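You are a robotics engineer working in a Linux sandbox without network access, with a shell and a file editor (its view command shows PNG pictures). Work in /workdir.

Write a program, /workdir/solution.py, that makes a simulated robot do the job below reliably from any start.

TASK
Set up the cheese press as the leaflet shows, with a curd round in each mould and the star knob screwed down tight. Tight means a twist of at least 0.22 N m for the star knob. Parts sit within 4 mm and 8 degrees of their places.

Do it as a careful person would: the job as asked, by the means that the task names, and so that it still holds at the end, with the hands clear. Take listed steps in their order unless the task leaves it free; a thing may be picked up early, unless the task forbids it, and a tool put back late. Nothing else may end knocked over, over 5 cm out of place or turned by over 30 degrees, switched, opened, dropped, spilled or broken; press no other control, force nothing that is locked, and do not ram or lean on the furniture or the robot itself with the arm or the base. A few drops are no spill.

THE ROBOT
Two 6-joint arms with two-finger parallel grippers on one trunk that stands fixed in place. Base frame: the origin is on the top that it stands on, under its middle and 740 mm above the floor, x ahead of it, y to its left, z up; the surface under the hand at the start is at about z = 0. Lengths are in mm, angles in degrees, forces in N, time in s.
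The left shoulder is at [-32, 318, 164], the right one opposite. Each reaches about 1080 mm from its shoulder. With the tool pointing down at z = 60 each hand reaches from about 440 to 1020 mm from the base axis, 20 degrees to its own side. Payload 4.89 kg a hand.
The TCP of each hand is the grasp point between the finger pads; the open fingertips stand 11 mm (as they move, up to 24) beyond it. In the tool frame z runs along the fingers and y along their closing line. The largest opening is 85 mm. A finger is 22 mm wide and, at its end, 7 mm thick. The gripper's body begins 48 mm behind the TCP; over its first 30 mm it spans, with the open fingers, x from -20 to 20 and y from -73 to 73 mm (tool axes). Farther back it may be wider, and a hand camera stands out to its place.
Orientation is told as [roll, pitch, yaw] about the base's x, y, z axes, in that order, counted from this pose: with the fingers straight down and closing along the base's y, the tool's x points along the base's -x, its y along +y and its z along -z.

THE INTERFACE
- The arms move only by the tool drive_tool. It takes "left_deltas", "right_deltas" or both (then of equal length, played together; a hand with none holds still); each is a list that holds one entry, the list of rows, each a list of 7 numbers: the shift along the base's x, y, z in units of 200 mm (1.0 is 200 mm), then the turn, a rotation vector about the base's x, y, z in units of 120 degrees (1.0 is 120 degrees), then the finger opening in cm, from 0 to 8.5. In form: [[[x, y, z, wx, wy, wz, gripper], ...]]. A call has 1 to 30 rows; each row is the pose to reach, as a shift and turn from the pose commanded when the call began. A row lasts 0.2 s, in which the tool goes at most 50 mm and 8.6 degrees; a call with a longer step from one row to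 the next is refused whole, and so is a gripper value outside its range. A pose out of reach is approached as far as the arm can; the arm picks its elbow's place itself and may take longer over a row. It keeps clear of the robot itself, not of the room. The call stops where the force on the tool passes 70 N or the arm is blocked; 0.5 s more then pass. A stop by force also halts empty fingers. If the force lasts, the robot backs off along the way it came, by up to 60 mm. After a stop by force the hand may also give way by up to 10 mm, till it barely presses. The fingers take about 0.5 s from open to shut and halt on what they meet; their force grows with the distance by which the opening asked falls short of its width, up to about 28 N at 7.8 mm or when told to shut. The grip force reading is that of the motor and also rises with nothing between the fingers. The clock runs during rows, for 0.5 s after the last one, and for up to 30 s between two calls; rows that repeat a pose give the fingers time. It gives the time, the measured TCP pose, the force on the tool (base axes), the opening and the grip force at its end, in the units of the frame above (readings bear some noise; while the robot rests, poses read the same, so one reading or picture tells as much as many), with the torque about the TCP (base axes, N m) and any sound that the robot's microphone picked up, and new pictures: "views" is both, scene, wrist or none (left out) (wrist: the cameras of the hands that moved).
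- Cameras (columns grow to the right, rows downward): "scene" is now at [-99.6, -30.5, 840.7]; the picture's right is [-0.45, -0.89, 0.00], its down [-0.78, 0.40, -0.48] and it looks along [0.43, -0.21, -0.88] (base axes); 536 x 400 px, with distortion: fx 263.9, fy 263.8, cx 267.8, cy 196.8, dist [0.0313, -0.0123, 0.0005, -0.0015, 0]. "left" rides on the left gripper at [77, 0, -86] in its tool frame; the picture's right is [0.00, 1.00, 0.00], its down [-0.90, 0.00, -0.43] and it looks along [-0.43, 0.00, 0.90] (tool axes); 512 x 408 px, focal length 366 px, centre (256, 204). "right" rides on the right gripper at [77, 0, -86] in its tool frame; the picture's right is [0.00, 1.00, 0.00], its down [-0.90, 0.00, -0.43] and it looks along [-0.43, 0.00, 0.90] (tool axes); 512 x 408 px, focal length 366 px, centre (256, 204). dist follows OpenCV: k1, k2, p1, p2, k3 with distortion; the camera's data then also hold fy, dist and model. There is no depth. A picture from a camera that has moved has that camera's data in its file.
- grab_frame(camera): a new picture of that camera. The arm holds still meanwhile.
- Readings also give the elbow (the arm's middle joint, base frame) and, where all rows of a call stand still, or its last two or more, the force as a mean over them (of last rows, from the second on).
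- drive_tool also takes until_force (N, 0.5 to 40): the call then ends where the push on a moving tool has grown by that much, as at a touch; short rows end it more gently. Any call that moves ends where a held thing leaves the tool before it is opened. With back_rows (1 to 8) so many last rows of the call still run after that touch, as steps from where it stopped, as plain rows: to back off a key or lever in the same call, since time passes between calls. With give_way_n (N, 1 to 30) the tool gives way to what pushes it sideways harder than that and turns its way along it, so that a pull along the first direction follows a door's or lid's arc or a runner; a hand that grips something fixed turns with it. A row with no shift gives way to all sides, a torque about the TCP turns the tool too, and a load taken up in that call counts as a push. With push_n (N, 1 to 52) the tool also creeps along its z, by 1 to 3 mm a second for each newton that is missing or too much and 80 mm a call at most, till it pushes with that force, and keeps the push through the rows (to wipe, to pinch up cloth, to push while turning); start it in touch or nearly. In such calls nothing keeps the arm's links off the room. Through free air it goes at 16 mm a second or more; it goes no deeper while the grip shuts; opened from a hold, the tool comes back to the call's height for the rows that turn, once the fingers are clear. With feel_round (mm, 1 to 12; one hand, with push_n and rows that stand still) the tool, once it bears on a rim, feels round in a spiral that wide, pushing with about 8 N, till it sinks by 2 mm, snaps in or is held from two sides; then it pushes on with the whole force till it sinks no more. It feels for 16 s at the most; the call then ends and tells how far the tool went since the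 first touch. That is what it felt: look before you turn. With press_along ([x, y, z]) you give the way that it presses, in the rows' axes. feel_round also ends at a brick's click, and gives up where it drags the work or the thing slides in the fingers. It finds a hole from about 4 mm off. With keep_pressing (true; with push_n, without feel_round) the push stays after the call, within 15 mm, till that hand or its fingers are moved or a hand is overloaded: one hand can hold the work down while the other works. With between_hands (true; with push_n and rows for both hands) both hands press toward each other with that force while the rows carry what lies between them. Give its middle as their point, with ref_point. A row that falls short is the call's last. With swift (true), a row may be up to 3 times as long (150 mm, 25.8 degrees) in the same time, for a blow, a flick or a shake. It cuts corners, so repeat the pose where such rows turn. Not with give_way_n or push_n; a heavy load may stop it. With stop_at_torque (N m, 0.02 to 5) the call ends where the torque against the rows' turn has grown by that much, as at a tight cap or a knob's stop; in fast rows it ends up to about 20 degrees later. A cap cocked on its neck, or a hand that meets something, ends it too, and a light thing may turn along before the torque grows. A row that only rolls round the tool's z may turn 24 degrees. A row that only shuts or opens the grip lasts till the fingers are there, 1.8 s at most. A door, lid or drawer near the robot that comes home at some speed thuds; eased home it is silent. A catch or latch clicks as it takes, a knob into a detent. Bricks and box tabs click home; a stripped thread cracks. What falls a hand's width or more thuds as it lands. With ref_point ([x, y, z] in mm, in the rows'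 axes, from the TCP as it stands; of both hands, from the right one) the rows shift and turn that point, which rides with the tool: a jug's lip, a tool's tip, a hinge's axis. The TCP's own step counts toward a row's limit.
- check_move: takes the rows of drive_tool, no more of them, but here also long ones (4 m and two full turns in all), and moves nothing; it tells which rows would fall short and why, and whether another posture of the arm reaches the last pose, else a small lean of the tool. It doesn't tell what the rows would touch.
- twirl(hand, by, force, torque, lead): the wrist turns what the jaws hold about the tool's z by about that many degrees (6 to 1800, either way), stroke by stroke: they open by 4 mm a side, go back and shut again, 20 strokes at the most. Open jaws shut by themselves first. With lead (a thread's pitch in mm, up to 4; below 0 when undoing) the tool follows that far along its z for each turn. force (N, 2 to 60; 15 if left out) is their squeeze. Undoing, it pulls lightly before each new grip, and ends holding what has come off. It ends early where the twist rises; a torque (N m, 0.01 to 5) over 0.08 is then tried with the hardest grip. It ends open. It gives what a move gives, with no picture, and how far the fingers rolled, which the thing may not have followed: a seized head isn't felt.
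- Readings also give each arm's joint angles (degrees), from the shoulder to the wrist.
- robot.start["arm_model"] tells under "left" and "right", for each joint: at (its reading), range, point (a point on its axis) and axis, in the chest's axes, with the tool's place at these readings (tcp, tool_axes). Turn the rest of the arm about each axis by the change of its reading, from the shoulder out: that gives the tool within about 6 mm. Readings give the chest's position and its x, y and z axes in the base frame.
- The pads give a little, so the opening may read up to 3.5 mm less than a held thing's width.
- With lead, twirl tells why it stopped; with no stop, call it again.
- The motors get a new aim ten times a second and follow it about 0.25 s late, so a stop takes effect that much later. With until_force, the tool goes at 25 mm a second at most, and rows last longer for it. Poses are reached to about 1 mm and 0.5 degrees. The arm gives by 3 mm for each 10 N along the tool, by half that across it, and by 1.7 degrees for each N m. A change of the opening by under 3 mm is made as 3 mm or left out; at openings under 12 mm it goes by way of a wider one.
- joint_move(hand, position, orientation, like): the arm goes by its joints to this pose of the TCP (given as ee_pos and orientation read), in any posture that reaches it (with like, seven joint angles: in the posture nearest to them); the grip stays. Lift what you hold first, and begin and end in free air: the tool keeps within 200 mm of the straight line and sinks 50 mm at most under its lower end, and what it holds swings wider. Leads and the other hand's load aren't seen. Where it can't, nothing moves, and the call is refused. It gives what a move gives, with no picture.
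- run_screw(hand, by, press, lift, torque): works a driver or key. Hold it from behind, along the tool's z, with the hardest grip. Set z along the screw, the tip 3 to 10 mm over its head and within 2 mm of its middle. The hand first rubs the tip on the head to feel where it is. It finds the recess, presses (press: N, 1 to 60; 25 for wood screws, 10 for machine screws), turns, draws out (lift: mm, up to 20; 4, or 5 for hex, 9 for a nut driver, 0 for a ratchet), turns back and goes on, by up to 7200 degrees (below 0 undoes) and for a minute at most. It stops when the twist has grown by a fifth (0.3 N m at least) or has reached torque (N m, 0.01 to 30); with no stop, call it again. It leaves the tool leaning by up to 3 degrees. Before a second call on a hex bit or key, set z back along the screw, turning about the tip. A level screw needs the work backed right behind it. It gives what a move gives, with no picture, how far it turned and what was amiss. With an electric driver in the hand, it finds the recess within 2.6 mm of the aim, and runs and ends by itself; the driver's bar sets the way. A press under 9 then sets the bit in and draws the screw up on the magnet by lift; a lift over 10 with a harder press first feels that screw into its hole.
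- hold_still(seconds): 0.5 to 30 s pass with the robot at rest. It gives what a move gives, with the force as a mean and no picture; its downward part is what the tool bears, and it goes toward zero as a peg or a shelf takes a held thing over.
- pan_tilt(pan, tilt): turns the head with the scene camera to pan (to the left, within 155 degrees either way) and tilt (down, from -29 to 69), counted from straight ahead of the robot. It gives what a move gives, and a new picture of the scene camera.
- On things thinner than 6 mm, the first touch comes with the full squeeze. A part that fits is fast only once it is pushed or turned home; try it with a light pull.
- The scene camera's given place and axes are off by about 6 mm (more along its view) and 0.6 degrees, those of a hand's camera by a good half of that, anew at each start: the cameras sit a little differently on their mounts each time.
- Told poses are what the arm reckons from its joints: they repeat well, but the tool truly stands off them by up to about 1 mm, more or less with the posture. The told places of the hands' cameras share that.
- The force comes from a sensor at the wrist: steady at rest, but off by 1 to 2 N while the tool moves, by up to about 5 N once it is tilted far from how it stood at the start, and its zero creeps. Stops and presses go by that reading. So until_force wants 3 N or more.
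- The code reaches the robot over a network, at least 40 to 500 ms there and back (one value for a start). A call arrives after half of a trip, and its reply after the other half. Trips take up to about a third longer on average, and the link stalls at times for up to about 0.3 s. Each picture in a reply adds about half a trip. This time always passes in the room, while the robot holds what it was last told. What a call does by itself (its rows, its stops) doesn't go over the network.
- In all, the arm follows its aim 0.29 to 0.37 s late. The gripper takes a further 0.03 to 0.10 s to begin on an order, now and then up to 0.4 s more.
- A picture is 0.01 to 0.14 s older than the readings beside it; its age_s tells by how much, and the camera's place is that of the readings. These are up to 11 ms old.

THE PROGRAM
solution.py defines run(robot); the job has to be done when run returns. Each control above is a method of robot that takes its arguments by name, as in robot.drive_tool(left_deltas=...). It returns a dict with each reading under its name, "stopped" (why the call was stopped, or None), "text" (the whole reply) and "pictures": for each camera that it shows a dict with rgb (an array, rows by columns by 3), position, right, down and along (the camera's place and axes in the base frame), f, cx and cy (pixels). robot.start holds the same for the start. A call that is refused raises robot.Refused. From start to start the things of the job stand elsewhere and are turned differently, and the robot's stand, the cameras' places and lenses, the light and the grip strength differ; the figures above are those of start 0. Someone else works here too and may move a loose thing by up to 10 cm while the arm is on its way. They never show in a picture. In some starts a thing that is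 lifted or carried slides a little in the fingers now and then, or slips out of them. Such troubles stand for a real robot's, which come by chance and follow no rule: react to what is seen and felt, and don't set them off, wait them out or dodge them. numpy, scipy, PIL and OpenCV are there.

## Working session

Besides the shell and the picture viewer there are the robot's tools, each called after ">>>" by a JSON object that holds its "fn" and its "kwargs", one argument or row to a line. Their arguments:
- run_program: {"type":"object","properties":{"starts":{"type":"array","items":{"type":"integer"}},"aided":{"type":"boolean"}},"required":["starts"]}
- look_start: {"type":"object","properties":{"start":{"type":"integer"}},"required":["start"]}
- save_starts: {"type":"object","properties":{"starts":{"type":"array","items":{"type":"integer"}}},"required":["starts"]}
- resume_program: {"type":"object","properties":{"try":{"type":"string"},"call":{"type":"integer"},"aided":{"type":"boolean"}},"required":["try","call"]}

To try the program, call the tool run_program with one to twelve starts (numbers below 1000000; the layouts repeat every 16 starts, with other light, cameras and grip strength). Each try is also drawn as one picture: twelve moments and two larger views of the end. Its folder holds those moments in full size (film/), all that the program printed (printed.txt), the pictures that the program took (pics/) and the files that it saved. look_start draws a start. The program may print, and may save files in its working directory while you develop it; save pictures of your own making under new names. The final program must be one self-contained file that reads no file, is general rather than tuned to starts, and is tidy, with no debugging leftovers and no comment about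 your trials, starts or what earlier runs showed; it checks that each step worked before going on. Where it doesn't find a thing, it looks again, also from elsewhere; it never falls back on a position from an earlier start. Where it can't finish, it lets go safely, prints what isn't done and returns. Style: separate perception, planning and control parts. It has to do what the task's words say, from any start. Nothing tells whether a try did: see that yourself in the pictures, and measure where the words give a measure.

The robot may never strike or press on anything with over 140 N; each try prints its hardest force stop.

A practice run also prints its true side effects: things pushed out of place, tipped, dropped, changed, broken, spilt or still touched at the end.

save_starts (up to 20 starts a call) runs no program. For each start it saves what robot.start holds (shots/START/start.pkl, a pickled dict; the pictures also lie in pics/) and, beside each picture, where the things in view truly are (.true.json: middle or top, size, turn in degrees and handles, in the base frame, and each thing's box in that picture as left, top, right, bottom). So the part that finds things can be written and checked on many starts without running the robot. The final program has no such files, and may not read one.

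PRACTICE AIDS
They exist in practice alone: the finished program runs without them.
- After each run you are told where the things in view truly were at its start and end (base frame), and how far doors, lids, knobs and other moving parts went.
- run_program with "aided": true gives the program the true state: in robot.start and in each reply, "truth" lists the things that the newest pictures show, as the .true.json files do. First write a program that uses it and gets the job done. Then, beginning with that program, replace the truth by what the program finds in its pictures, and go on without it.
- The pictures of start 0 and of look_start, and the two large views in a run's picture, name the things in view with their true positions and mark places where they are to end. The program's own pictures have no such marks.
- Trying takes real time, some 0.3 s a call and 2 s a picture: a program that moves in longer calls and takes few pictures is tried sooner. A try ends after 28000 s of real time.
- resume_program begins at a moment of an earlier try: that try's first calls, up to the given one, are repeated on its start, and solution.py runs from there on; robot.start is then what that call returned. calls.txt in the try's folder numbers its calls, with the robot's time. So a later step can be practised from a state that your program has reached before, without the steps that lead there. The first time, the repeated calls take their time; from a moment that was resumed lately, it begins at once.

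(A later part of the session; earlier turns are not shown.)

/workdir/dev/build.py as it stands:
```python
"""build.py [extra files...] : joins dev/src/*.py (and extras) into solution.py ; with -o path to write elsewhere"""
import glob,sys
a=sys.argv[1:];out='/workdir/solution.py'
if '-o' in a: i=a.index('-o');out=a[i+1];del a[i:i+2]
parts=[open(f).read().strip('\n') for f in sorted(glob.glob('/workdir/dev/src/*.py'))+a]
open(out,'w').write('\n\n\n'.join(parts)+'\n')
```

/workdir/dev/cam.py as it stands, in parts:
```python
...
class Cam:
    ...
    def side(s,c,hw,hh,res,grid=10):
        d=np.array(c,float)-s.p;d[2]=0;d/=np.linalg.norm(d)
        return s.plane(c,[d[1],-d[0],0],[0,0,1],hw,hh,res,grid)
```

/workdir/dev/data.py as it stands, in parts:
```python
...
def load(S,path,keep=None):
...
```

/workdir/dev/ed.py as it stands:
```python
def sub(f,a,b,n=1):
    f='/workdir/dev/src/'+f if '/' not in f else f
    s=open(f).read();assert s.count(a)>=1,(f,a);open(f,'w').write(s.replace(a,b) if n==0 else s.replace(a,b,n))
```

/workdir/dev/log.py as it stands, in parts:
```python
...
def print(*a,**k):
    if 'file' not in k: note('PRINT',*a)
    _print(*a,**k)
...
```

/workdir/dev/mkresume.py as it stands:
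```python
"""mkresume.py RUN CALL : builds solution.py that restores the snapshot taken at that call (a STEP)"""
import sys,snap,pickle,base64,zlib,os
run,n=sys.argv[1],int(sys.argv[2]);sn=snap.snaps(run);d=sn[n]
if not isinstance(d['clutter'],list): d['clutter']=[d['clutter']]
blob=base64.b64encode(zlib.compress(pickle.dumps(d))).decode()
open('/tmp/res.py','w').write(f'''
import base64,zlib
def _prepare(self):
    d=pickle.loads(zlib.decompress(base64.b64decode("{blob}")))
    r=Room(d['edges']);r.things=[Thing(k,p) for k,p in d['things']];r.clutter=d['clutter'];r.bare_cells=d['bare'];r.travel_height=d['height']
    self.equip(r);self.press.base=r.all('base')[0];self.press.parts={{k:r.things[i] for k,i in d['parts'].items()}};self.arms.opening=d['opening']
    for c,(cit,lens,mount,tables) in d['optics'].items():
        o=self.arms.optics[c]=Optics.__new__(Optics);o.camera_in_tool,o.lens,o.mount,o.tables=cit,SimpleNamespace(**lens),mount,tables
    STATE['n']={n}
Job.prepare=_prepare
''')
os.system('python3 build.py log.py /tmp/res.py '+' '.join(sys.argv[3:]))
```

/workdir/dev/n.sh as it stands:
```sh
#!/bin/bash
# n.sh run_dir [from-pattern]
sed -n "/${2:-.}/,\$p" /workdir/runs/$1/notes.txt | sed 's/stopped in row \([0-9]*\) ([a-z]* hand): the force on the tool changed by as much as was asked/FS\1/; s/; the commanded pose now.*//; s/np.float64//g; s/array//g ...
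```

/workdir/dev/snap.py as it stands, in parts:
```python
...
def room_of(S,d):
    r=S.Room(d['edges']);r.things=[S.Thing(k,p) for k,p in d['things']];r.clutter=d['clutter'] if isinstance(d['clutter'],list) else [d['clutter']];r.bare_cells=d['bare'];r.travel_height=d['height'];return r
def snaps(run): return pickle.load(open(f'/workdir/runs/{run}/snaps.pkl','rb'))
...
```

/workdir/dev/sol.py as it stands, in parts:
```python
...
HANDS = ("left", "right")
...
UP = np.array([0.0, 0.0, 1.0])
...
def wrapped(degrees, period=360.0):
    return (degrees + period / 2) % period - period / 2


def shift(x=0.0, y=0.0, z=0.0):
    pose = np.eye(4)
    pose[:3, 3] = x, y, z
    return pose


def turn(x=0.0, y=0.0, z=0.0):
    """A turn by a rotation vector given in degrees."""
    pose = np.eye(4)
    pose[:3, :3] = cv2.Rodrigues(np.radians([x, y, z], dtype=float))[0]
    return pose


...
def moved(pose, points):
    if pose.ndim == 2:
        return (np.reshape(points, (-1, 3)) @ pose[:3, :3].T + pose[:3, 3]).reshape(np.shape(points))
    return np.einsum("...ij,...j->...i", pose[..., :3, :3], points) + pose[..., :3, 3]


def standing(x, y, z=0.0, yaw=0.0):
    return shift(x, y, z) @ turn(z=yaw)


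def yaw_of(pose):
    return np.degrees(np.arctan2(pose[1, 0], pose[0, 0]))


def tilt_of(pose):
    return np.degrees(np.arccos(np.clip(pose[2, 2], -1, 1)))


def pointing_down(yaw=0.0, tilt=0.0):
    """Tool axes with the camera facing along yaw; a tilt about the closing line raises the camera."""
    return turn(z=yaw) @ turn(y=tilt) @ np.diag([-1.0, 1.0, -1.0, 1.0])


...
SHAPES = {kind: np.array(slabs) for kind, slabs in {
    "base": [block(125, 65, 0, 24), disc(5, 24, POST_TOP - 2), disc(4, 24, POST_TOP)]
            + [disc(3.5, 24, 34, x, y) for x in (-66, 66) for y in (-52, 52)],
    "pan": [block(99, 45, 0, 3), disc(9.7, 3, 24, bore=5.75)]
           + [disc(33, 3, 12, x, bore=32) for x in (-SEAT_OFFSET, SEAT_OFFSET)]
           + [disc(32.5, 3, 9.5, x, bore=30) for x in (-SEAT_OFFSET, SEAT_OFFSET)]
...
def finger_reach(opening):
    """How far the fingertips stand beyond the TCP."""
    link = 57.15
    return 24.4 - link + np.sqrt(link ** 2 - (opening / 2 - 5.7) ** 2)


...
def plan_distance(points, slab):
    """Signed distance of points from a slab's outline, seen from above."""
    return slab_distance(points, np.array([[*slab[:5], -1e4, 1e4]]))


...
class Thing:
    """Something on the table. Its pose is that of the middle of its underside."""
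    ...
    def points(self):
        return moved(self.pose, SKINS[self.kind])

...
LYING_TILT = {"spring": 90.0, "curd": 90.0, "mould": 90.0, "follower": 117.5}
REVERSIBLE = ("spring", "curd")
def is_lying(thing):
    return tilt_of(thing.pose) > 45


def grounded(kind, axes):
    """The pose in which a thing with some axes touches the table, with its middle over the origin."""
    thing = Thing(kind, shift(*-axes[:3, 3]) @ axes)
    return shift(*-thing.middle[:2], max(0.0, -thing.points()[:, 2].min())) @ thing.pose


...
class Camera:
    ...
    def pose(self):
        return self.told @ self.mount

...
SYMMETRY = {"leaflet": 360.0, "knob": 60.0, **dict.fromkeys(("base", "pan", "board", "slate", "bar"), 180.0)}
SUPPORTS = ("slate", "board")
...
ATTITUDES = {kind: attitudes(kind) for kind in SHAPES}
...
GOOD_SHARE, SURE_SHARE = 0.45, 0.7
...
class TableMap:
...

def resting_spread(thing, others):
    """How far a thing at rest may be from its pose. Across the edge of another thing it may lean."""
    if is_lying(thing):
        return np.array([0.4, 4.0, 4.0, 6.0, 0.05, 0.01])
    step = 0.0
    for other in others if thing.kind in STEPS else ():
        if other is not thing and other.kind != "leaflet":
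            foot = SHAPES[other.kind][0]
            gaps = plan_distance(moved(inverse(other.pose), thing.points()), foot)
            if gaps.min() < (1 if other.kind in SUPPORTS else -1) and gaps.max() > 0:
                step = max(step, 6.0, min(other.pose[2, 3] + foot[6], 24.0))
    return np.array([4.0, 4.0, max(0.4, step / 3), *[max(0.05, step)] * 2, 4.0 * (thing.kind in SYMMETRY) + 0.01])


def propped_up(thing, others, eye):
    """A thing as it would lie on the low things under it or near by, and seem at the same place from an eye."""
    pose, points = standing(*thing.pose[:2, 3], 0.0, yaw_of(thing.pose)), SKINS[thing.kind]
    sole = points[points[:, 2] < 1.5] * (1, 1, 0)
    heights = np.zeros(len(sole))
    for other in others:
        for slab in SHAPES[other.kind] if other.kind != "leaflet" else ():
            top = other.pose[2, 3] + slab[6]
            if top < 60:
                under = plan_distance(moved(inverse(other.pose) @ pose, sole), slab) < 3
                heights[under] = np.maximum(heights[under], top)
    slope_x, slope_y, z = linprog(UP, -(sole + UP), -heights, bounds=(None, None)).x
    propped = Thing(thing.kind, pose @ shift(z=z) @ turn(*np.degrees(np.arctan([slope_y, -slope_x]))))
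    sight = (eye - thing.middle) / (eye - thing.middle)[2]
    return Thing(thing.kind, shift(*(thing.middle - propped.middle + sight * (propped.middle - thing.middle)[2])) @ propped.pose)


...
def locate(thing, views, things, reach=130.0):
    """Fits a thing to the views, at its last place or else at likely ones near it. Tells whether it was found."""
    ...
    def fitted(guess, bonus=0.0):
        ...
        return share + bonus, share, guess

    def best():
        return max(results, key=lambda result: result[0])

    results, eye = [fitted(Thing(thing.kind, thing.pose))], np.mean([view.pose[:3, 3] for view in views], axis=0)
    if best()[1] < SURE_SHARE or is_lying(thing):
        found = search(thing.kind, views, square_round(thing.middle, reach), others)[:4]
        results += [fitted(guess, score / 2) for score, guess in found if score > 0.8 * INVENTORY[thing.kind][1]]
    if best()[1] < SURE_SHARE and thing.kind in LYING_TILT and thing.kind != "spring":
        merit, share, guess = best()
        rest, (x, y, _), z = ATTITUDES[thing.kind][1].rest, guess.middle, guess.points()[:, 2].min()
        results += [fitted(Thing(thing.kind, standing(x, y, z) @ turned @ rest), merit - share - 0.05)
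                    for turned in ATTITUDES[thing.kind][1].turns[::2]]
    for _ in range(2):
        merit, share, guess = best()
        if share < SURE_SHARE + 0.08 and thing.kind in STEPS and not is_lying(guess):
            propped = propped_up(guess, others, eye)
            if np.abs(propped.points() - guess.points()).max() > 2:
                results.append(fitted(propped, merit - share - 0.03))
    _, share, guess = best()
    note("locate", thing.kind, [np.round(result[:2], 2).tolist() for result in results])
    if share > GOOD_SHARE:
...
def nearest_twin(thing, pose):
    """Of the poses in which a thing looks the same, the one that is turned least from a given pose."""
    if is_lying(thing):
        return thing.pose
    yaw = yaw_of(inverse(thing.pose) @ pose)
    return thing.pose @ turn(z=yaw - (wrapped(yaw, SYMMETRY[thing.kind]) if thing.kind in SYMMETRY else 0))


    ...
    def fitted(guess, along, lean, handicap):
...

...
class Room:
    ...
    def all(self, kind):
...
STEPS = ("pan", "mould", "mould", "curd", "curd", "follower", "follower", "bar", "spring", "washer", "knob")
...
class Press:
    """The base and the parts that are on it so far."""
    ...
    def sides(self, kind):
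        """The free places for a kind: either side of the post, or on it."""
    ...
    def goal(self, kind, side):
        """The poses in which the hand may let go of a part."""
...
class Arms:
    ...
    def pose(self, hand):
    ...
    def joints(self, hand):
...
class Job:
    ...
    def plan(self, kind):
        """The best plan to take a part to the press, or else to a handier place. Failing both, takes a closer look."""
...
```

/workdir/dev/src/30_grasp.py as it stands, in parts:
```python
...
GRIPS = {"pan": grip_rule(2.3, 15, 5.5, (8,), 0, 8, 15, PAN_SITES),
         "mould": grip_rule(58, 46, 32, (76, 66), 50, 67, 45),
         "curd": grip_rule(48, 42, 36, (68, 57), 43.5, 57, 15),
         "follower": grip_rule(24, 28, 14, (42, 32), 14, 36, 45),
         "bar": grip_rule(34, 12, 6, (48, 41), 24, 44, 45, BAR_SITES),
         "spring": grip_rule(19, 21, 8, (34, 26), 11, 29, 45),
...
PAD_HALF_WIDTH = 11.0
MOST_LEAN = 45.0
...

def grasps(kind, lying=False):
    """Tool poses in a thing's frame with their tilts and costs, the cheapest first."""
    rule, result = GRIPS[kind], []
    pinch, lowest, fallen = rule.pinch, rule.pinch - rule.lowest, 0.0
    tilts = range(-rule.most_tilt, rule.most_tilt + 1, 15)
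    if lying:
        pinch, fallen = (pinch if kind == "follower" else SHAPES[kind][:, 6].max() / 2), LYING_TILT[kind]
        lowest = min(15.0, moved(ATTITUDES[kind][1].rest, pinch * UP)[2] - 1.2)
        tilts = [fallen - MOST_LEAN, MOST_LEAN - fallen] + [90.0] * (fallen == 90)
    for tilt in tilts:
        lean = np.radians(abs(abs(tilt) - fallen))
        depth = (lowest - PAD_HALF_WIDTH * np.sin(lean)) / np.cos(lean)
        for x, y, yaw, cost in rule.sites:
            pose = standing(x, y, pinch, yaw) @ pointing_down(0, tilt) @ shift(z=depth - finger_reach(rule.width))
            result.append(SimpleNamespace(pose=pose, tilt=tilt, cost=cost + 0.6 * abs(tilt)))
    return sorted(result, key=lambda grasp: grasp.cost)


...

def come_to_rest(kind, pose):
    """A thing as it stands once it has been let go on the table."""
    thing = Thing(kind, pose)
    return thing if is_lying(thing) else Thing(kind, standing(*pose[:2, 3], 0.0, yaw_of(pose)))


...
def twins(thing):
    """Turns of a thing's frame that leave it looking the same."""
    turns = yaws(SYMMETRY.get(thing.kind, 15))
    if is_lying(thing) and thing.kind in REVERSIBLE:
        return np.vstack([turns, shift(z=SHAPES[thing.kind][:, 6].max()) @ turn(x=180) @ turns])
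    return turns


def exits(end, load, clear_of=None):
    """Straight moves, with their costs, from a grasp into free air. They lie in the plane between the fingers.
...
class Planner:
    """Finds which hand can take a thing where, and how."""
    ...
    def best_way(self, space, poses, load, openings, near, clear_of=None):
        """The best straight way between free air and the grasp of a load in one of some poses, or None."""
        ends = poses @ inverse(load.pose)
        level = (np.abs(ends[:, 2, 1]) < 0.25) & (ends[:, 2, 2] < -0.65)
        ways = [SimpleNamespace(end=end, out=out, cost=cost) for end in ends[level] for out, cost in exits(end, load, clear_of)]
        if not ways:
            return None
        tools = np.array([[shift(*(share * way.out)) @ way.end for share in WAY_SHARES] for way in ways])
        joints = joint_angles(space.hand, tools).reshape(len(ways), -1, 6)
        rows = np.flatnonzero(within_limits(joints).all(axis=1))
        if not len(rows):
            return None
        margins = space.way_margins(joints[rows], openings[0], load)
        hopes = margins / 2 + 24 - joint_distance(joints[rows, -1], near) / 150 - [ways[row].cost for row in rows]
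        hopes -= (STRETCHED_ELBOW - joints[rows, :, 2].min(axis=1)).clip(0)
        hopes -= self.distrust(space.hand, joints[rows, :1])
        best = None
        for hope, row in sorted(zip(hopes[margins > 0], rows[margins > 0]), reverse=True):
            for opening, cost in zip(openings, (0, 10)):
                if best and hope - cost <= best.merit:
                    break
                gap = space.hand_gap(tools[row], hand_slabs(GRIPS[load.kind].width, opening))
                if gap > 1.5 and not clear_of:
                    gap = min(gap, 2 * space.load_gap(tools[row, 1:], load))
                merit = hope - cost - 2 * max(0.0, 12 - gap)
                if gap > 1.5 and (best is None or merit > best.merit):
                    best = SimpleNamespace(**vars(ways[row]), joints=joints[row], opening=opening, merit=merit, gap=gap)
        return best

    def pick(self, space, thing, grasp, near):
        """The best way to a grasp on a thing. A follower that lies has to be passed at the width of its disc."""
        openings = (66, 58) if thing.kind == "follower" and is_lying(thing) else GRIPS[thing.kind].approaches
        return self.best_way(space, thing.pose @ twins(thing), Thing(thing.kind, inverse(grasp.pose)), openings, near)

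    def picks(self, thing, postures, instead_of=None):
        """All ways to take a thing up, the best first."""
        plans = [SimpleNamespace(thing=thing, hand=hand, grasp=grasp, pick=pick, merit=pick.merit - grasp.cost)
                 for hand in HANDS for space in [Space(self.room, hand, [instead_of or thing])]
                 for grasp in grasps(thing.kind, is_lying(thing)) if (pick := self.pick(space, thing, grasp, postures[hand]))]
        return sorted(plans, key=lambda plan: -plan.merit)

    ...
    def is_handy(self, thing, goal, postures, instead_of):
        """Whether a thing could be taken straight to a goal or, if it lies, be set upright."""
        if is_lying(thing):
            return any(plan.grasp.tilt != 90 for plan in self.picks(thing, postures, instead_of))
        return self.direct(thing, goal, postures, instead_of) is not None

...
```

View /workdir/view/a.png

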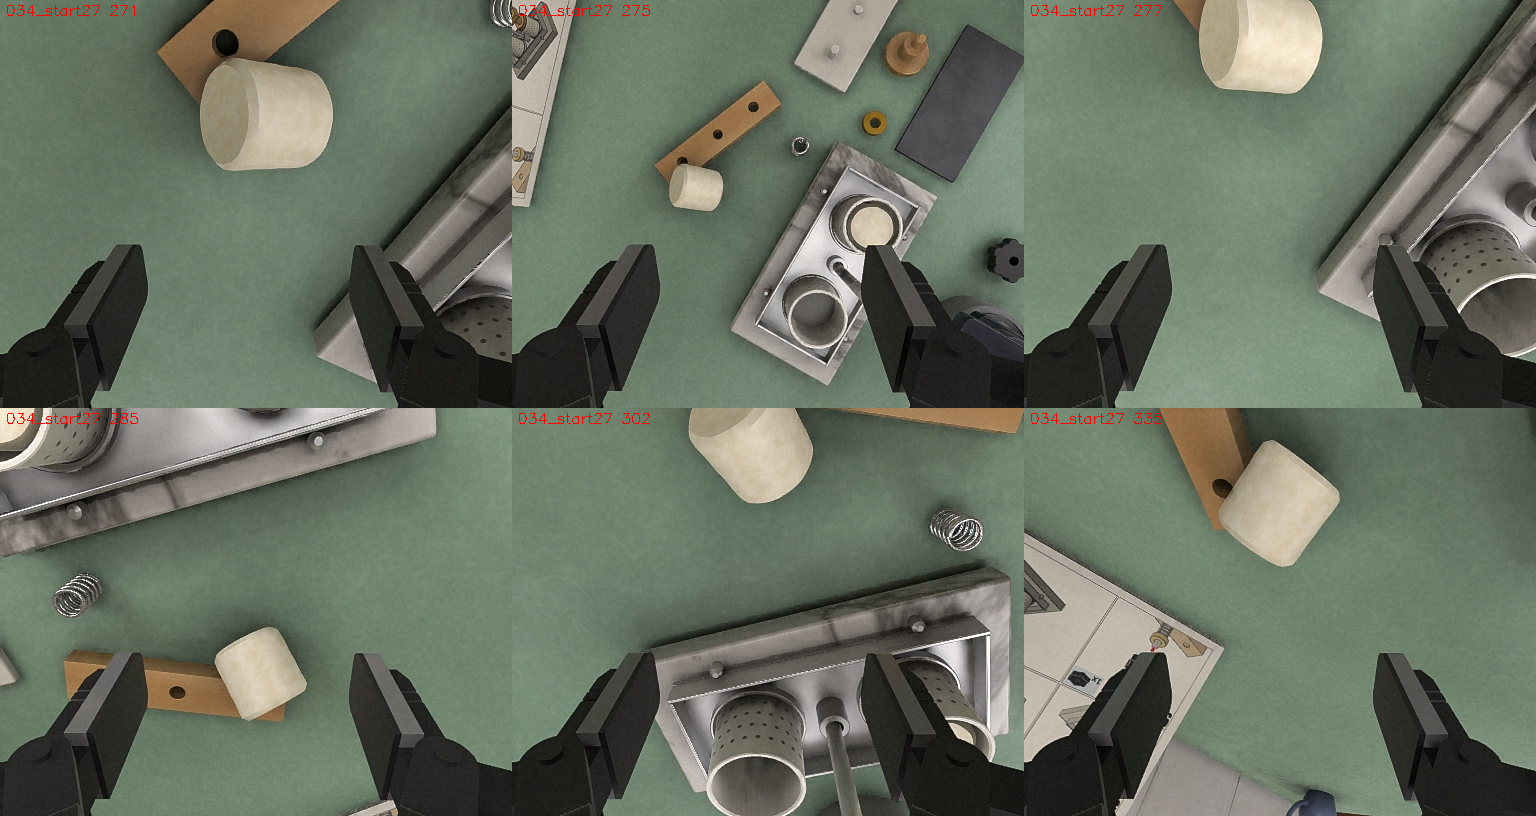

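```bash
cd /workdir/dev; export OMP_NUM_THREADS=1 OPENBLAS_NUM_THREADS=1; python3 - <<'EOF'
from ed import sub
s=open('src/16_stock.py').read()
a=s.index('def resting_spread(');b=s.index('def propped_up(')
s=s[:a]+'''def resting_spread(thing, others):
    """How far a thing at rest may be from its pose. Across the edge of another thing it may lean."""
    tilt = tilt_of(thing.pose)
    step = min(15.0, tilt / 2, abs(tilt - LYING_TILT.get(thing.kind, 0.0)) / 2)
    for other in others if thing.kind in STEPS else ():
        if other is not thing and other.kind != "leaflet":
            foot = SHAPES[other.kind][0]
            gaps = plan_distance(moved(inverse(other.pose), thing.points()), foot)
            if gaps.min() < (1 if other.kind in SUPPORTS else -1) and gaps.max() > 0:
                step = max(step, 6.0, min(other.pose[2, 3] + foot[6], 24.0))
    rise, lean = max(0.4, step / 3), max(0.05, step)
    if is_lying(thing):
        return np.array([rise, 4.0, 4.0, max(6.0, lean), lean, 0.01])
    return np.array([4.0, 4.0, rise, lean, lean, 4.0 * (thing.kind in SYMMETRY) + 0.01])


def in_line_with(thing, pose, eye):
    """A thing with the axes and height of another pose, where it seems to be at the same place from an eye."""
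    middle, sight = Thing(thing.kind, pose).middle, eye - thing.middle
    return Thing(thing.kind, shift(*(thing.middle - middle + sight / sight[2] * (middle - thing.middle)[2])) @ pose)


def tumbled(thing, eye):
    """A round thing with its axis in all directions."""
    return [in_line_with(thing, grounded(thing.kind, turn(z=yaw) @ turn(y=tilt)), eye)
            for tilt in range(30, 91 if thing.kind in REVERSIBLE else 181, 30)
            for yaw in np.linspace(0, 360, max(1, round(12 * np.sin(np.radians(tilt)))), endpoint=False)]


'''+s[b:]
open('src/16_stock.py','w').write(s)
sub('16_stock.py','''    """A thing as it would lie on the low things under it or near by, and seem at the same place from an eye."""''','''    """A thing as it would lie on the low things under it or near by."""''')
sub('16_stock.py','''    propped = Thing(thing.kind, pose @ shift(z=z) @ turn(*np.degrees(np.arctan([slope_y, -slope_x]))))
    sight = (eye - thing.middle) / (eye - thing.middle)[2]
    return Thing(thing.kind, shift(*(thing.middle - propped.middle + sight * (propped.middle - thing.middle)[2])) @ propped.pose)
''','''    return in_line_with(thing, pose @ shift(z=z) @ turn(*np.degrees(np.arctan([slope_y, -slope_x]))), eye)
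''')
sub('16_stock.py','''    if best()[1] < SURE_SHARE and thing.kind in LYING_TILT and thing.kind != "spring":
        merit, share, guess = best()
        rest, (x, y, _), z = ATTITUDES[thing.kind][1].rest, guess.middle, guess.points()[:, 2].min()
        results += [fitted(Thing(thing.kind, standing(x, y, z) @ turned @ rest), merit - share - 0.05)
                    for turned in ATTITUDES[thing.kind][1].turns[::2]]
''','''    merit, share, guess = best()
    if share < SURE_SHARE and thing.kind in LYING_TILT and thing.kind != "spring":
        tries = sorted(map(fitted, tumbled(guess, eye)), key=lambda result: -result[0])
        results += [fitted(tried, merit - share - 0.08) for _, _, tried in tries[:3]]
''')
sub('05_shapes.py','''    return shift(*-thing.middle[:2], max(0.0, -thing.points()[:, 2].min())) @ thing.pose''','''    return shift(*-thing.middle[:2], -thing.points()[:, 2].min()) @ thing.pose''')
EOF
python3 build.py -o sol.py; time python3 t16.py 034_start27 curd 271 275 277 285 302 335 273,275 279,281,283 2>&1 | tail -20
```

```text
locate curd [[0.49, 0.49], [0.45, 0.31], [0.42, 0.5], [0.73, 0.81], [0.74, 0.82]]
271 True [366.3   5.   25.3] -> [362.3   3.7  31. ] 56.7 34 low -0.0
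locate curd [[0.74, 0.74], [0.6, 0.63], [0.6, 0.63]]
275 True [183.4 -52.6  54.9] -> [183.3 -51.2  54.9] 0.0 90 low 31.9
locate curd [[0.24, 0.24], [0.41, 0.24], [0.31, 0.21], [0.67, 0.57], [0.91, 0.81], [0.91, 0.82]]
277 True [353.5   0.8  23. ] -> [362.7   3.3  31.6] 123.5 8 low 0.6
locate curd [[0.25, 0.25], [0.37, 0.45], [0.39, 0.47], [0.24, 0.32]]
285 True [353.8   0.7  22.9] -> [361.4   4.2  33.1] 73.3 -63 low 4.4
locate curd [[0.27, 0.27], [0.46, 0.27], [0.54, 0.43], [0.83, 0.8], [0.65, 0.62], [0.82, 0.79]]
302 True [354.4   0.8  22.9] -> [362.8   3.3  30.7] 56.7 35 low -0.3
locate curd [[0.28, 0.28], [0.48, 0.34], [0.45, 0.32], [0.81, 0.75], [0.61, 0.55], [0.61, 0.55]]
335 True [362.8   4.2  30.3] -> [362.4   3.5  31.9] 55.8 34 low 0.8
locate curd [[0.75, 0.75], [0.65, 0.68], [0.65, 0.68]]
273,275 True [183.4 -52.6  54.9] -> [182.7 -51.1  55.1] 0.0 90 low 32.1
locate curd [[0.78, 0.78], [0.72, 0.75], [0.72, 0.75]]
279,281,283 True [183.4 -52.6  54.9] -> [182.8 -51.5  55.2] 0.0 90 low 32.2
real	0m9.382s
user	0m9.080s
sys	0m0.207s
```

View /workdir/view/a.png

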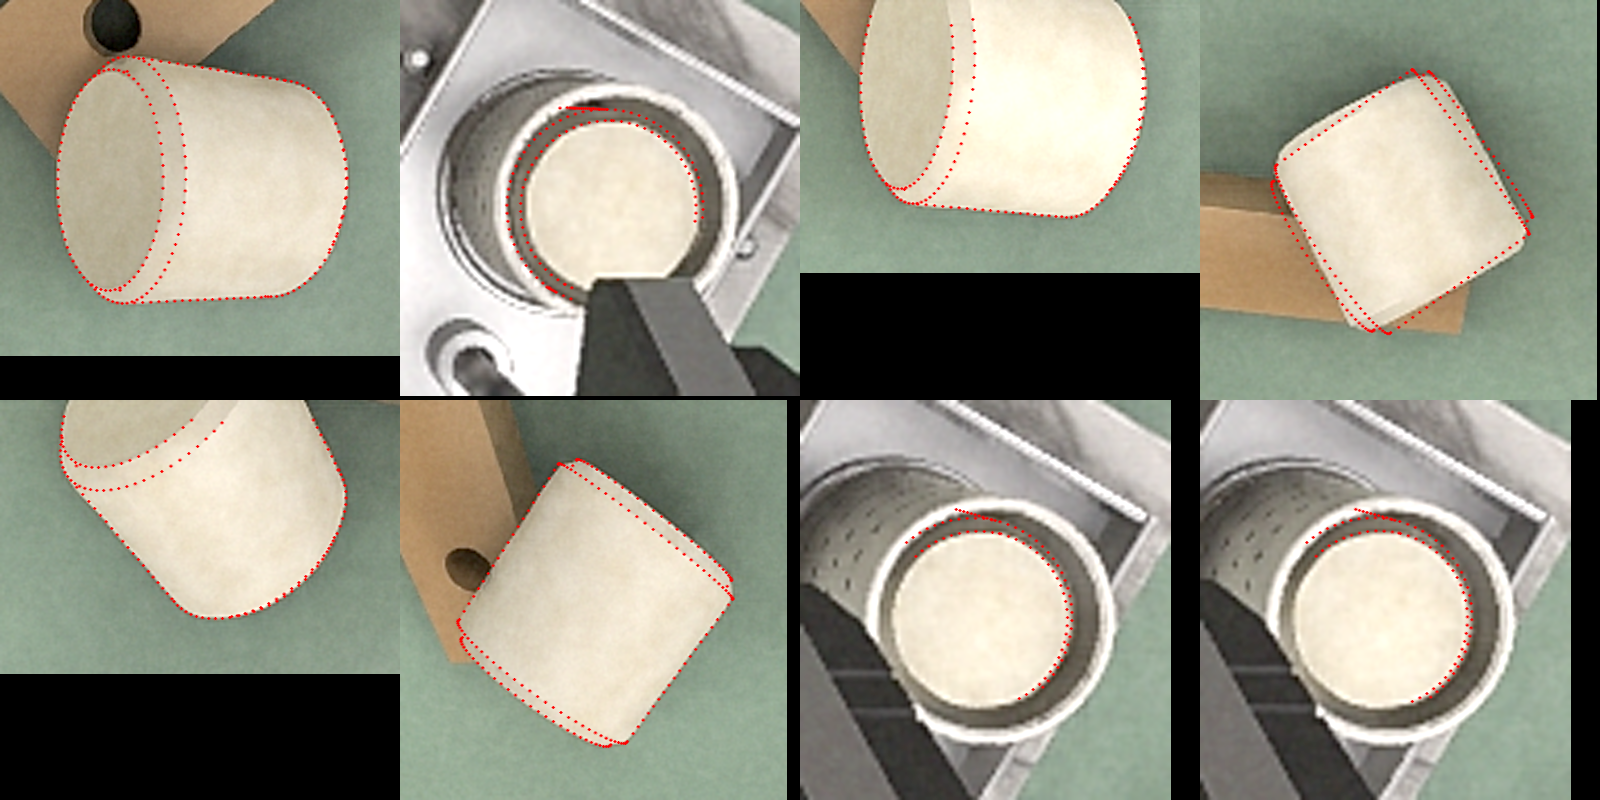

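```bash
cd /workdir/dev; export OMP_NUM_THREADS=1 OPENBLAS_NUM_THREADS=1; python3 - <<'EOF'
from ed import sub
sub('16_stock.py','''        results += [fitted(tried, merit - share - 0.08) for _, _, tried in tries[:3]]
''','''        tries = [fitted(tried, merit - share - 0.08) for _, _, tried in tries[:4]]
        results += [result for result in tries if result[1] > SURE_SHARE - 0.1]
''')
sub('16_stock.py','''    """Of the poses in which a thing looks the same, the one that is turned least from a given pose."""
    if is_lying(thing):
        return thing.pose
    yaw = yaw_of(inverse(thing.pose) @ pose)
    return thing.pose @ turn(z=yaw - (wrapped(yaw, SYMMETRY[thing.kind]) if thing.kind in SYMMETRY else 0))
''','''    """Of the poses in which a thing looks the same, the one nearest to a given pose. If it lies, its y is level."""
    own = thing.pose
    if thing.kind in REVERSIBLE and own[:3, 2] @ (UP + 0.2 * pose[:3, 2]) < 0:
        own = own @ end_for_end(thing.kind)
    if is_lying(Thing(thing.kind, own)):
        return own @ turn(z=np.degrees(np.arctan2(-own[2, 1], -own[2, 0])))
    yaw = yaw_of(inverse(own) @ pose)
    return own @ turn(z=yaw - (wrapped(yaw, SYMMETRY[thing.kind]) if thing.kind in SYMMETRY else 0))
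''')
sub('05_shapes.py','''def grounded(''','''def is_tipped(thing):
    return thing.kind in LYING_TILT and tilt_of(thing.pose) > 20


def end_for_end(kind):
    return shift(z=SHAPES[kind][:, 6].max()) @ turn(x=180)


def grounded(''')
s=open('src/30_grasp.py').read()
a=s.index('def grasps(');b=s.index('def come_to_rest')
s=s[:a]+'''def grasps(kind, tipped=False):
    """Tool poses in a thing's frame with their tilts and costs, the cheapest first. A tipped thing has more."""
    rule, result = GRIPS[kind], []
    ways = [(rule.pinch, rule.pinch - rule.lowest, tilt, tilt) for tilt in range(-rule.most_tilt, rule.most_tilt + 1, 15)]
    if tipped:
        pinch, fallen = rule.pinch if kind == "follower" else SHAPES[kind][:, 6].max() / 2, LYING_TILT[kind]
        below = min(15.0, moved(ATTITUDES[kind][1].rest, pinch * UP)[2] - 1.2)
        leans = {"follower": [-MOST_LEAN], "mould": [-MOST_LEAN, 0.0, MOST_LEAN]}.get(kind, [-MOST_LEAN, 0.0])
        ways += [(pinch, below, side * (fallen + lean), lean) for lean in leans for side in ((1, -1) if lean else (1,))]
    for pinch, below, tilt, lean in ways:
        depth = (below - PAD_HALF_WIDTH * abs(np.sin(np.radians(lean)))) / np.cos(np.radians(lean))
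        for x, y, yaw, cost in rule.sites:
            pose = standing(x, y, pinch, yaw) @ pointing_down(0, tilt) @ shift(z=depth - finger_reach(rule.width))
            result.append(SimpleNamespace(pose=pose, tilt=tilt, cost=cost + 0.6 * abs(tilt)))
    return sorted(result, key=lambda grasp: grasp.cost)


def attitude_on_table(load):
    """How a load is set down: upright, or as near to that as the hand can lean, or else on its side."""
    level = pointing_down() @ load.pose
    lean = np.degrees(np.arctan2(level[0, 2], level[2, 2]))
    if abs(lean) < MOST_LEAN + 3:
        return np.eye(4)
    left = 90.0 if abs(lean) > 82 else abs(lean) - MOST_LEAN
    return grounded(load.kind, turn(y=np.sign(lean) * left - lean) @ level)


'''+s[b:]
s=s.replace('grasps(thing.kind, is_lying(thing))','grasps(thing.kind, is_tipped(thing))')
open('src/30_grasp.py','w').write(s)
sub('30_grasp.py','''    if is_lying(thing) and thing.kind in REVERSIBLE:
        return np.vstack([turns, shift(z=SHAPES[thing.kind][:, 6].max()) @ turn(x=180) @ turns])
''','''    if is_tipped(thing) and thing.kind in REVERSIBLE:
        return np.vstack([turns, end_for_end(thing.kind) @ turns])
''')
sub('30_grasp.py','''        level = (np.abs(ends[:, 2, 1]) < 0.25) & (ends[:, 2, 2] < -0.65)
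        ways = [SimpleNamespace(end=end, out=out, cost=cost) for end in ends[level] for out, cost in exits(end, load, clear_of)]
''','''        level = (np.abs(ends[:, 2, 1]) < 0.6) & (ends[:, 2, 2] < -0.65)
        ways = [SimpleNamespace(end=end, out=out, cost=cost + 40 * end[2, 1] ** 2)
                for end in ends[level] for out, cost in exits(end, load, clear_of)]
''')
sub('30_grasp.py','''thing.kind == "follower" and is_lying(thing)''','''thing.kind == "follower" and is_tipped(thing)''')
sub('30_grasp.py','''A follower that lies has''','''A tipped follower has''')
sub('30_grasp.py','''any(plan.grasp.tilt != 90 for plan''','''any(abs(plan.grasp.tilt) < 82 for plan''')
EOF
cat > t15.py <<'EOF'
"""t15.py run n kind [x]: plans from the logged state; with x the things are first located in view n"""
import sol as S,numpy as np,snap,sys,time,data
from sol import *
np.set_printoptions(precision=1,suppress=True,linewidth=200)
S.note=lambda *a:None
run,n,kind=sys.argv[1],int(sys.argv[2]),sys.argv[3]
sn=snap.snaps(run);d=sn[max(k for k in sn if k<=n)];room=snap.room_of(S,d)
L=[l for l in snap.log(run) if l['n']<=n][-1]
placed={k:room.things[i] for k,i in d['parts'].items()}
room.things=[Thing(k,p) for k,p in L['things']]
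press=Press();press.base=room.all('base')[0];press.parts={k:min(room.all(k[0]),key=lambda t:np.linalg.norm(t.middle-p.middle)) for k,p in placed.items()}
post={h:snap.joints(L,h) for h in HANDS};pl=Planner(room)
for t in [t for t in room.all(kind) if t not in press.parts.values()]:
  if len(sys.argv)>4: locate(t,data.load(S,f'/workdir/runs/{run}/log.pkl',lambda l:l['n']==L['n']),room.things)
  print(t.middle,round(tilt_of(t.pose),1))
  for way in (pl.direct,pl.staged,pl.pushed):
    t0=time.time();p=way(t,press.goal(kind,press.sides(kind)[0]),post)
    print(way.__name__,round(time.time()-t0,1),p and (p.hand,round(p.merit),round(p.pick.gap,1),p.grasp.tilt if p.goal else p.pick.push,round(180-tilt_of(p.pick.end)),p.pick.joints[0]))
EOF
python3 build.py -o sol.py; python3 t15.py 034_start27 302 curd x;  python3 t15.py 032_start27 205 curd x
```

```text
[362.8   3.3  30.7] 56.7
direct 0.3 ('left', 49, np.float64(6.9), 15, 42, array([  22.1,   26.5,  104.6,   99. ,   60.7, -160.7]))
staged 1.2 ('left', 15, np.float64(6.9), 15, 42, array([  22.1,   26.5,  104.6,   99. ,   60.7, -160.7]))
pushed 0.8 None
[306.4 -61.5  24. ] 90.0
direct 0.4 None
staged 0.6 ('left', 9, np.float64(17.1), 45.0, 45, array([  37.1,   35.8,   92.3,   88.6,   66.4, -154.1]))
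pushed 0.3 ('left', 12, np.float64(21.0), array([-24.7, -38.8,   0. ]), 0, array([ 42.8,  19.4, 119.6, 139. ,  90. , -79.8]))
```

```bash
cd /workdir/dev; python3 mkresume.py 032_start27 173
```

```text
(no output)
```

>>> {"fn": "resume_program", "kwargs": {
  "try": "032_start27",
  "call": 230
}}

```text
start 27: the program ran to its end; ended at 903 s after 204 calls; force stops 0; side effects: none; picture: runs/035_start27/film.png
truly, at the start (base frame, mm): drip pan middle [60.0, 251.0, 12.0], turned 169.0 degrees; cheese mould middle [276.0, 191.0, 28.0], turned -52.0 degrees; wooden follower middle [292.0, -432.0, 26.0], turned 59.0 degrees; cheese mould middle [422.0, 233.0, 28.0], turned 58.0 degrees; curd round middle [-31.0, -301.0, 23.0], turned -179.0 degrees; wooden follower middle [229.0, -255.0, 26.0], turned -90.0 degrees; press bar middle [372.0, -62.0, 8.0], turned 68.0 degrees; press spring middle [284.0, -97.0, 15.0], turned 84.0 degrees; thrust washer middle [221.0, -167.0, 5.0], turned 95.0 degrees; star knob middle [7.0, -105.0, 11.0], turned 59.0 degrees; leaflet middle [680.0, -50.0, 133.0], turned -73.0 degrees; drying board middle [304.0, -270.0, 14.0], turned -90.0 degrees; mortar middle [719.0, -595.0, 45.0], turned -20.0 degrees; cheese slate middle [144.0, -237.0, 3.0], turned -90.0 degrees
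truly, at the end (base frame, mm): drip pan middle [184.0, -1.0, 37.0], turned 90.0 degrees; cheese mould middle [184.0, 51.0, 57.0], turned 24.0 degrees; wooden follower middle [184.0, 51.0, 105.0], turned 59.0 degrees; cheese mould middle [183.0, -54.0, 57.0], turned -106.0 degrees; wooden follower middle [183.0, -53.0, 105.0], turned -91.0 degrees; press bar middle [185.0, -1.0, 121.0], turned 89.0 degrees; press spring middle [284.0, -97.0, 15.0], turned 84.0 degrees; thrust washer middle [221.0, -167.0, 5.0], turned 95.0 degrees; star knob middle [7.0, -105.0, 11.0], turned 59.0 degrees; press base middle [184.0, 0.0, 91.0], turned -90.0 degrees; cheese slate middle [144.0, -237.0, 3.0], turned -90.0 degrees; drying board middle [304.0, -270.0, 14.0], turned -90.0 degrees
Setback: the curd is not where it was seen.
Setback: the left arm was stopped: stopped in row 3 (left hand): the held thing left the tool; the commanded pose is now the measured one.
Setback: the curd has slipped out of the fingers.
Setback: the left arm was stopped: stopped in row 5 (left hand): the held thing left the tool; the commanded pose is now the measured one.
Setback: the curd has slipped out of the fingers.
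Setback: no hand can take the spring as it was seen.
Setback: no hand can take the spring as it was seen.
Setback: no hand can take the spring as it was seen.
Setback: no hand can take the spring as it was seen.
Setback: no hand can take the spring as it was seen.
Setback: no hand can take the spring as it was seen.
Setback: no hand can take the spring as it was seen.
Setback: no hand can take the spring as it was seen.
Setback: no hand can take the spring as it was seen.
Setback: no hand can take the spring as it was seen.
Setback: no hand can take the spring as it was seen.
Setback: no hand can take the spring as it was seen.
Setback: no hand can take the spring as it was seen.
Setback: no hand can take the spring as it was seen.
Stopped: the spring could not be fitted. Not done: spring, washer, knob.
```

```bash
cd /workdir/dev; ./n.sh 035_start27 . 190 | sed -n 1,50p
```

```text
None STEP curd
None plan curd left 0 1 30 53
None rest right [32. -5. 40. 35. 90. 4.9] -31
176@484 locate curd [[0.08, 0.08], [0.35, 0.24]]
176@484 PRINT Setback: the curd is not where it was seen.
180@491 find 150.0 left 2 ['curd']
180@491 rest left [0. -5. 40. 35. 90. -120.] -94
199@533 find 400.0 left 11 ['curd']
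199@533 rest left [0. -22. 62. 40. 90. 120.] -47
206@554 find 400.0 right 14 ['curd']
206@554 rest right [0. -5. 40. 35. 90. -98.5] 35
257@674 locate curd [[0.35, 0.35], [0.48, 0.35], [0.55, 0.45], [0.84, 0.81], [0.84, 0.82], [0.84, 0.82], [0.84, 0.82]]
257@674 find inf left 37 []
257@674 plan curd left -15 1 10 52
260@712 locate curd [[0.78, 0.78], [0.45, 0.29]]
260@712 hover curd 2.6 [344.5 -2.9 18.1] 56.8
263@718 down 0.79 [-0.3 0.4 0.3]
264@719 grip {} z 54.1 F [-0.8, -0.2, -1.4] T [-0.03, 0.07, -0.04] w 52.9 0.0 
265@721 grip {} z 54.1 F [-0.6, -0.2, -1.3] T [-0.01, 0.07, -0.06] w 49.9 0.1 
266@722 grip {} z 54.1 F [-0.5, -0.2, -1.2] T [-0.02, 0.06, -0.04] w 47.1 0.5 
267@724 grip {} z 54.2 F [-0.2, -0.1, -1.4] T [0.0, 0.14, -0.09] w 43.7 1.6 
268@725 play {} z 99.8 F [-0.3, -0.5, -1.3] T [0.01, 0.08, -0.11] w 43.2 0.0 stopped in row 3 (left hand): the held thing left the tool; the commanded pose is now the measured one 
268@725 PRINT Setback: the left arm was stopped: stopped in row 3 (left hand): the held thing left the tool; the commanded pose is now the measured one.
270@726 held [0.12, 0.06] 16 0.12 [-0.1 -0.8 0. ] [-0. -0. -0.] 43.2
271@728 grip {} z 135.1 F [0.5, -0.5, -1.4] T [0.0, 0.19, -0.13] w 57.3 0.1 
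271@728 PRINT Setback: the curd has slipped out of the fingers.
275@733 locate curd [[0.85, 0.85]]
275@733 find 150.0 left 2 []
275@733 plan curd left 0 1 30 73
277@736 locate curd [[0.77, 0.77]]
277@736 hover curd 0.6 [337.5 -5. -0. ] 0.0
280@742 down 0.78 [-0.2 -0. 0.4]
281@743 grip {} z 57.2 F [0.0, 0.1, 0.3] T [-0.01, 0.0, 0.03] w 53.1 0.0 
282@744 grip {} z 57.2 F [0.0, 0.2, 0.1] T [-0.02, -0.01, 0.03] w 49.9 0.2 
283@746 grip {} z 57.1 F [0.1, -0.1, 0.3] T [0.01, 0.01, 0.03] w 47.6 0.4 
284@747 grip {} z 57.5 F [-0.1, 0.0, 1.7] T [-0.02, -0.01, 0.03] w 42.8 2.0 
285@749 play {} z 146.9 F [-0.3, 0.2, -0.8] T [-0.04, -0.05, 0.0] w 42.3 0.1 stopped in row 5 (left hand): the held thing left the tool; the commanded pose is now the measured one 
285@749 PRINT Setback: the left arm was stopped: stopped in row 5 (left hand): the held thing left the tool; the commanded pose is now the measured one.
287@750 held [0.14, 0.05] 16 0.14 [-0.3 0.4 0. ] [-0. 0. -0.] 42.3
288@752 grip {} z 147.6 F [-0.4, 0.2, -0.8] T [-0.03, -0.07, 0.0] w 57.3 0.0 
288@752 PRINT Setback: the curd has slipped out of the fingers.
294@758 locate curd [[0.77, 0.77]]
294@758 find 150.0 left 3 []
294@758 plan curd left 0 1 26 72
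296@761 locate curd [[0.75, 0.75]]
296@761 hover curd 0.6 [338.9 -7.8 -0.1] 0.0
299@767 down 0.76 [0.2 -0.1 0.3]
300@768 grip {} z 58.1 F [0.3, 1.2, -0.1] T [-0.17, 0.02, 0.03] w 52.4 0.1 
301@770 grip {} z 58.1 F [0.4, 1.3, 0.1] T [-0.19, 0.03, 0.04] w 49.2 0.2 
302@772 grip {} z 58.2 F [0.4, 1.2, 0.5] T [-0.18, 0.04, 0.03] w 46.5 0.5 
```

```bash
cd /workdir/dev; ./n.sh 035_start27 . 190 | sed -n 51,125p | grep -v "lowered\|guides"; ./n.sh 035_start27 "STEP spring" 190 | head -8
```

```text
303@773 grip {} z 57.9 F [0.5, 1.4, 1.9] T [-0.19, 0.05, 0.04] w 43.9 1.8 
305@775 held [0.75, 0.65] 2 0.75 [-0.6 0.4 -0.1] [0. 0.1 -0. ] 43.9
307@777 held [0.5, 0.64] 2 0.64 [1.4 0.7 2.8] [0.1 -0.1 -0. ] 43.9
310@784 held [0.74, 0.64] 2 0.74 [-0.3 0.3 0. ] [0. -0. -0.] 43.9
315@792 grip {} z 113.4 F [0.0, 0.1, 0.6] T [-0.02, 0.0, 0.01] w 56.8 0.1 
317@795 placed 1 0.74 [0.1 0.2 -0.4] [0.1 0.2 0. ] [0.94]
317@795 STEP follower
317@795 plan follower left 0 -1 30 70
317@795 rest right [-160. -5. 40. 35. 90. -98.8] 41
320@804 locate follower [[0.78, 0.78]]
320@804 hover follower 1.4 [230.5 -254.3 0.8] 0.0
323@810 down 0.79 [-0.4 0. 0.9]
324@811 grip {} z 39.0 F [0.4, 0.0, 0.6] T [-0.01, 0.05, 0.02] w 23.7 27.1 
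326@813 held [0.67, 0.65] 2 0.67 [-0.1 1.7 -0.1] [-0. 0. -0.] 23.7
328@816 held [0.66, 0.64] 2 0.66 [-0.3 -0.5 -0.1] [-0. 0. -0.] 23.7
331@822 held [0.71, 0.66] 2 0.71 [0.3 0.4 -0.1] [-0. 0. -0.] 23.7
335@828 grip {} z 113.0 F [0.0, -0.1, 0.7] T [0.0, 0.03, 0.03] w 36.3 0.6 
337@830 placed 1 0.77 [-0.3 0.6 0.8] [0.3 0.1 -0. ] [0.96]
337@830 STEP follower
337@830 plan follower left 0 1 30 56
339@834 locate follower [[0.78, 0.78]]
339@834 hover follower 2.8 [293.2 -431.1 0.5] 0.0
342@840 down 0.7 [-0.1 -0.1 0.9]
343@841 grip {} z 39.7 F [-0.2, 0.1, 1.4] T [-0.07, 0.02, 0.03] w 23.7 25.7 
345@843 held [0.72, 0.46] 2 0.72 [0.1 1.2 -0. ] [-0.1 0. 0. ] 23.7
347@847 held [0.72, 0.55] 2 0.72 [-0.2 0.3 -0. ] [-0.1 0. 0. ] 23.7
350@853 held [0.74, 0.66] 2 0.74 [0.2 -0.1 -0.1] [-0. 0. 0.] 23.7
354@859 grip {} z 113.8 F [-0.1, -0.2, 0.4] T [0.03, -0.01, 0.03] w 36.3 0.0 
356@861 placed 1 0.79 [-0.2 0.3 0.6] [0.3 0.3 -0. ] [0.97]
356@861 STEP bar
356@861 plan bar left 0 0 30 63
358@864 locate bar [[0.93, 0.93]]
358@864 hover bar 1.2 [374.4 -61.6 1.5] 0.2
361@870 down 0.92 [-0.1 0.2 0.2]
362@871 grip {} z 30.7 F [0.1, -0.1, 0.5] T [-0.04, 0.03, 0.03] w 34.0 31.1 
364@873 held [0.87, 0.78] 2 0.87 [-0.1 1. -0.1] [-0. -0.1 0.1] 34.0
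366@876 held [0.88, 0.78] 2 0.88 [-0.1 0.4 -0. ] [0. -0. -0.] 34.0
369@879 held [0.87, 0.77] 2 0.87 [0. -0.1 -0. ] [0. -0. -0.] 34.0
374@890 grip {} z 143.4 F [0.0, -0.1, 0.5] T [0.01, 0.01, 0.04] w 44.4 0.1 
376@892 placed 1 0.9 [-0.1 0.4 1.4] [-0.5 -0. -0.2] [0.95]
376@892 STEP spring
376@892 PRINT Setback: no hand can take the spring as it was seen.
376@892 PRINT Setback: no hand can take the spring as it was seen.
376@892 PRINT Setback: no hand can take the spring as it was seen.
376@892 PRINT Setback: no hand can take the spring as it was seen.
376@892 PRINT Setback: no hand can take the spring as it was seen.
376@892 PRINT Setback: no hand can take the spring as it was seen.
376@892 PRINT Setback: no hand can take the spring as it was seen.
376@892 PRINT Setback: no hand can take the spring as it was seen.
376@892 PRINT Setback: no hand can take the spring as it was seen.
376@892 PRINT Setback: no hand can take the spring as it was seen.
376@892 PRINT Setback: no hand can take the spring as it was seen.
376@892 PRINT Setback: no hand can take the spring as it was seen.
376@892 PRINT Setback: no hand can take the spring as it was seen.
376@892 PRINT Setback: no hand can take the spring as it was seen.
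376@892 PRINT Stopped: the spring could not be fitted. Not done: spring, washer, knob.
376@892 STEP spring
376@892 PRINT Setback: no hand can take the spring as it was seen.
376@892 PRINT Setback: no hand can take the spring as it was seen.
376@892 PRINT Setback: no hand can take the spring as it was seen.
376@892 PRINT Setback: no hand can take the spring as it was seen.
376@892 PRINT Setback: no hand can take the spring as it was seen.
376@892 PRINT Setback: no hand can take the spring as it was seen.
376@892 PRINT Setback: no hand can take the spring as it was seen.
```

```bash
cd /workdir/dev; export OMP_NUM_THREADS=1 OPENBLAS_NUM_THREADS=1; python3 - <<'EOF'
import sol as S,numpy as np,snap
from sol import *
np.set_printoptions(precision=1,suppress=True,linewidth=200)
for run,n in (('035_start27',376),('032_start27',173)):
    d=snap.snaps(run)[n];r=snap.room_of(S,d)
    print([(t.kind,t.middle.round().tolist(),round(tilt_of(t.pose))) for t in r.things]);print([(h.mean(0),len(h)) for h in r.clutter])
d=snap.snaps('021_start27')
for n in d: print(n,[(t[0],t[1][:3,3].round().tolist()) for t in d[n]['things'] if t[0]=='spring'])
EOF
```

```text
[('leaflet', [686.0, -68.0, 132.0], 0), ('base', [186.0, -0.0, 90.0], 0), ('board', [306.0, -272.0, 13.0], 0), ('slate', [145.0, -238.0, 4.0], 0), ('knob', [7.0, -104.0, 11.0], 0), ('washer', [222.0, -167.0, 5.0], 0), ('spring', [795.0, -13.0, 10.0], 90), ('pan', [184.0, 0.0, 36.0], 0), ('mould', [186.0, 51.0, 56.0], 0), ('mould', [184.0, -53.0, 56.0], 0), ('curd', [183.0, -53.0, 55.0], 0), ('curd', [186.0, 52.0, 55.0], 0), ('follower', [185.0, -54.0, 104.0], 0), ('follower', [186.0, 52.0, 105.0], 0), ('bar', [186.0, 0.0, 120.0], 0)]
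[(array([ 744.4, -619.8,  111.5]), 1575), (array([723.6, 633.5,  98.5]), 770)]
[('leaflet', [686.0, -68.0, 132.0], 0), ('base', [184.0, -0.0, 90.0], 0), ('board', [306.0, -272.0, 13.0], 0), ('slate', [145.0, -238.0, 4.0], 0), ('bar', [374.0, -62.0, 9.0], 0), ('follower', [230.0, -256.0, 27.0], 0), ('follower', [293.0, -434.0, 26.0], 0), ('curd', [207.0, -399.0, 23.0], 0), ('knob', [7.0, -104.0, 11.0], 0), ('washer', [222.0, -167.0, 5.0], 0), ('spring', [795.0, -13.0, 10.0], 90), ('pan', [184.0, 0.0, 36.0], 0), ('mould', [184.0, 52.0, 56.0], 0), ('mould', [184.0, -53.0, 56.0], 0), ('curd', [183.0, -53.0, 55.0], 0)]
[(array([ 744.4, -619.8,  111.5]), 1575), (array([723.6, 633.5,  98.5]), 770)]
76 [('spring', [781.0, -16.0, 10.0])]
```

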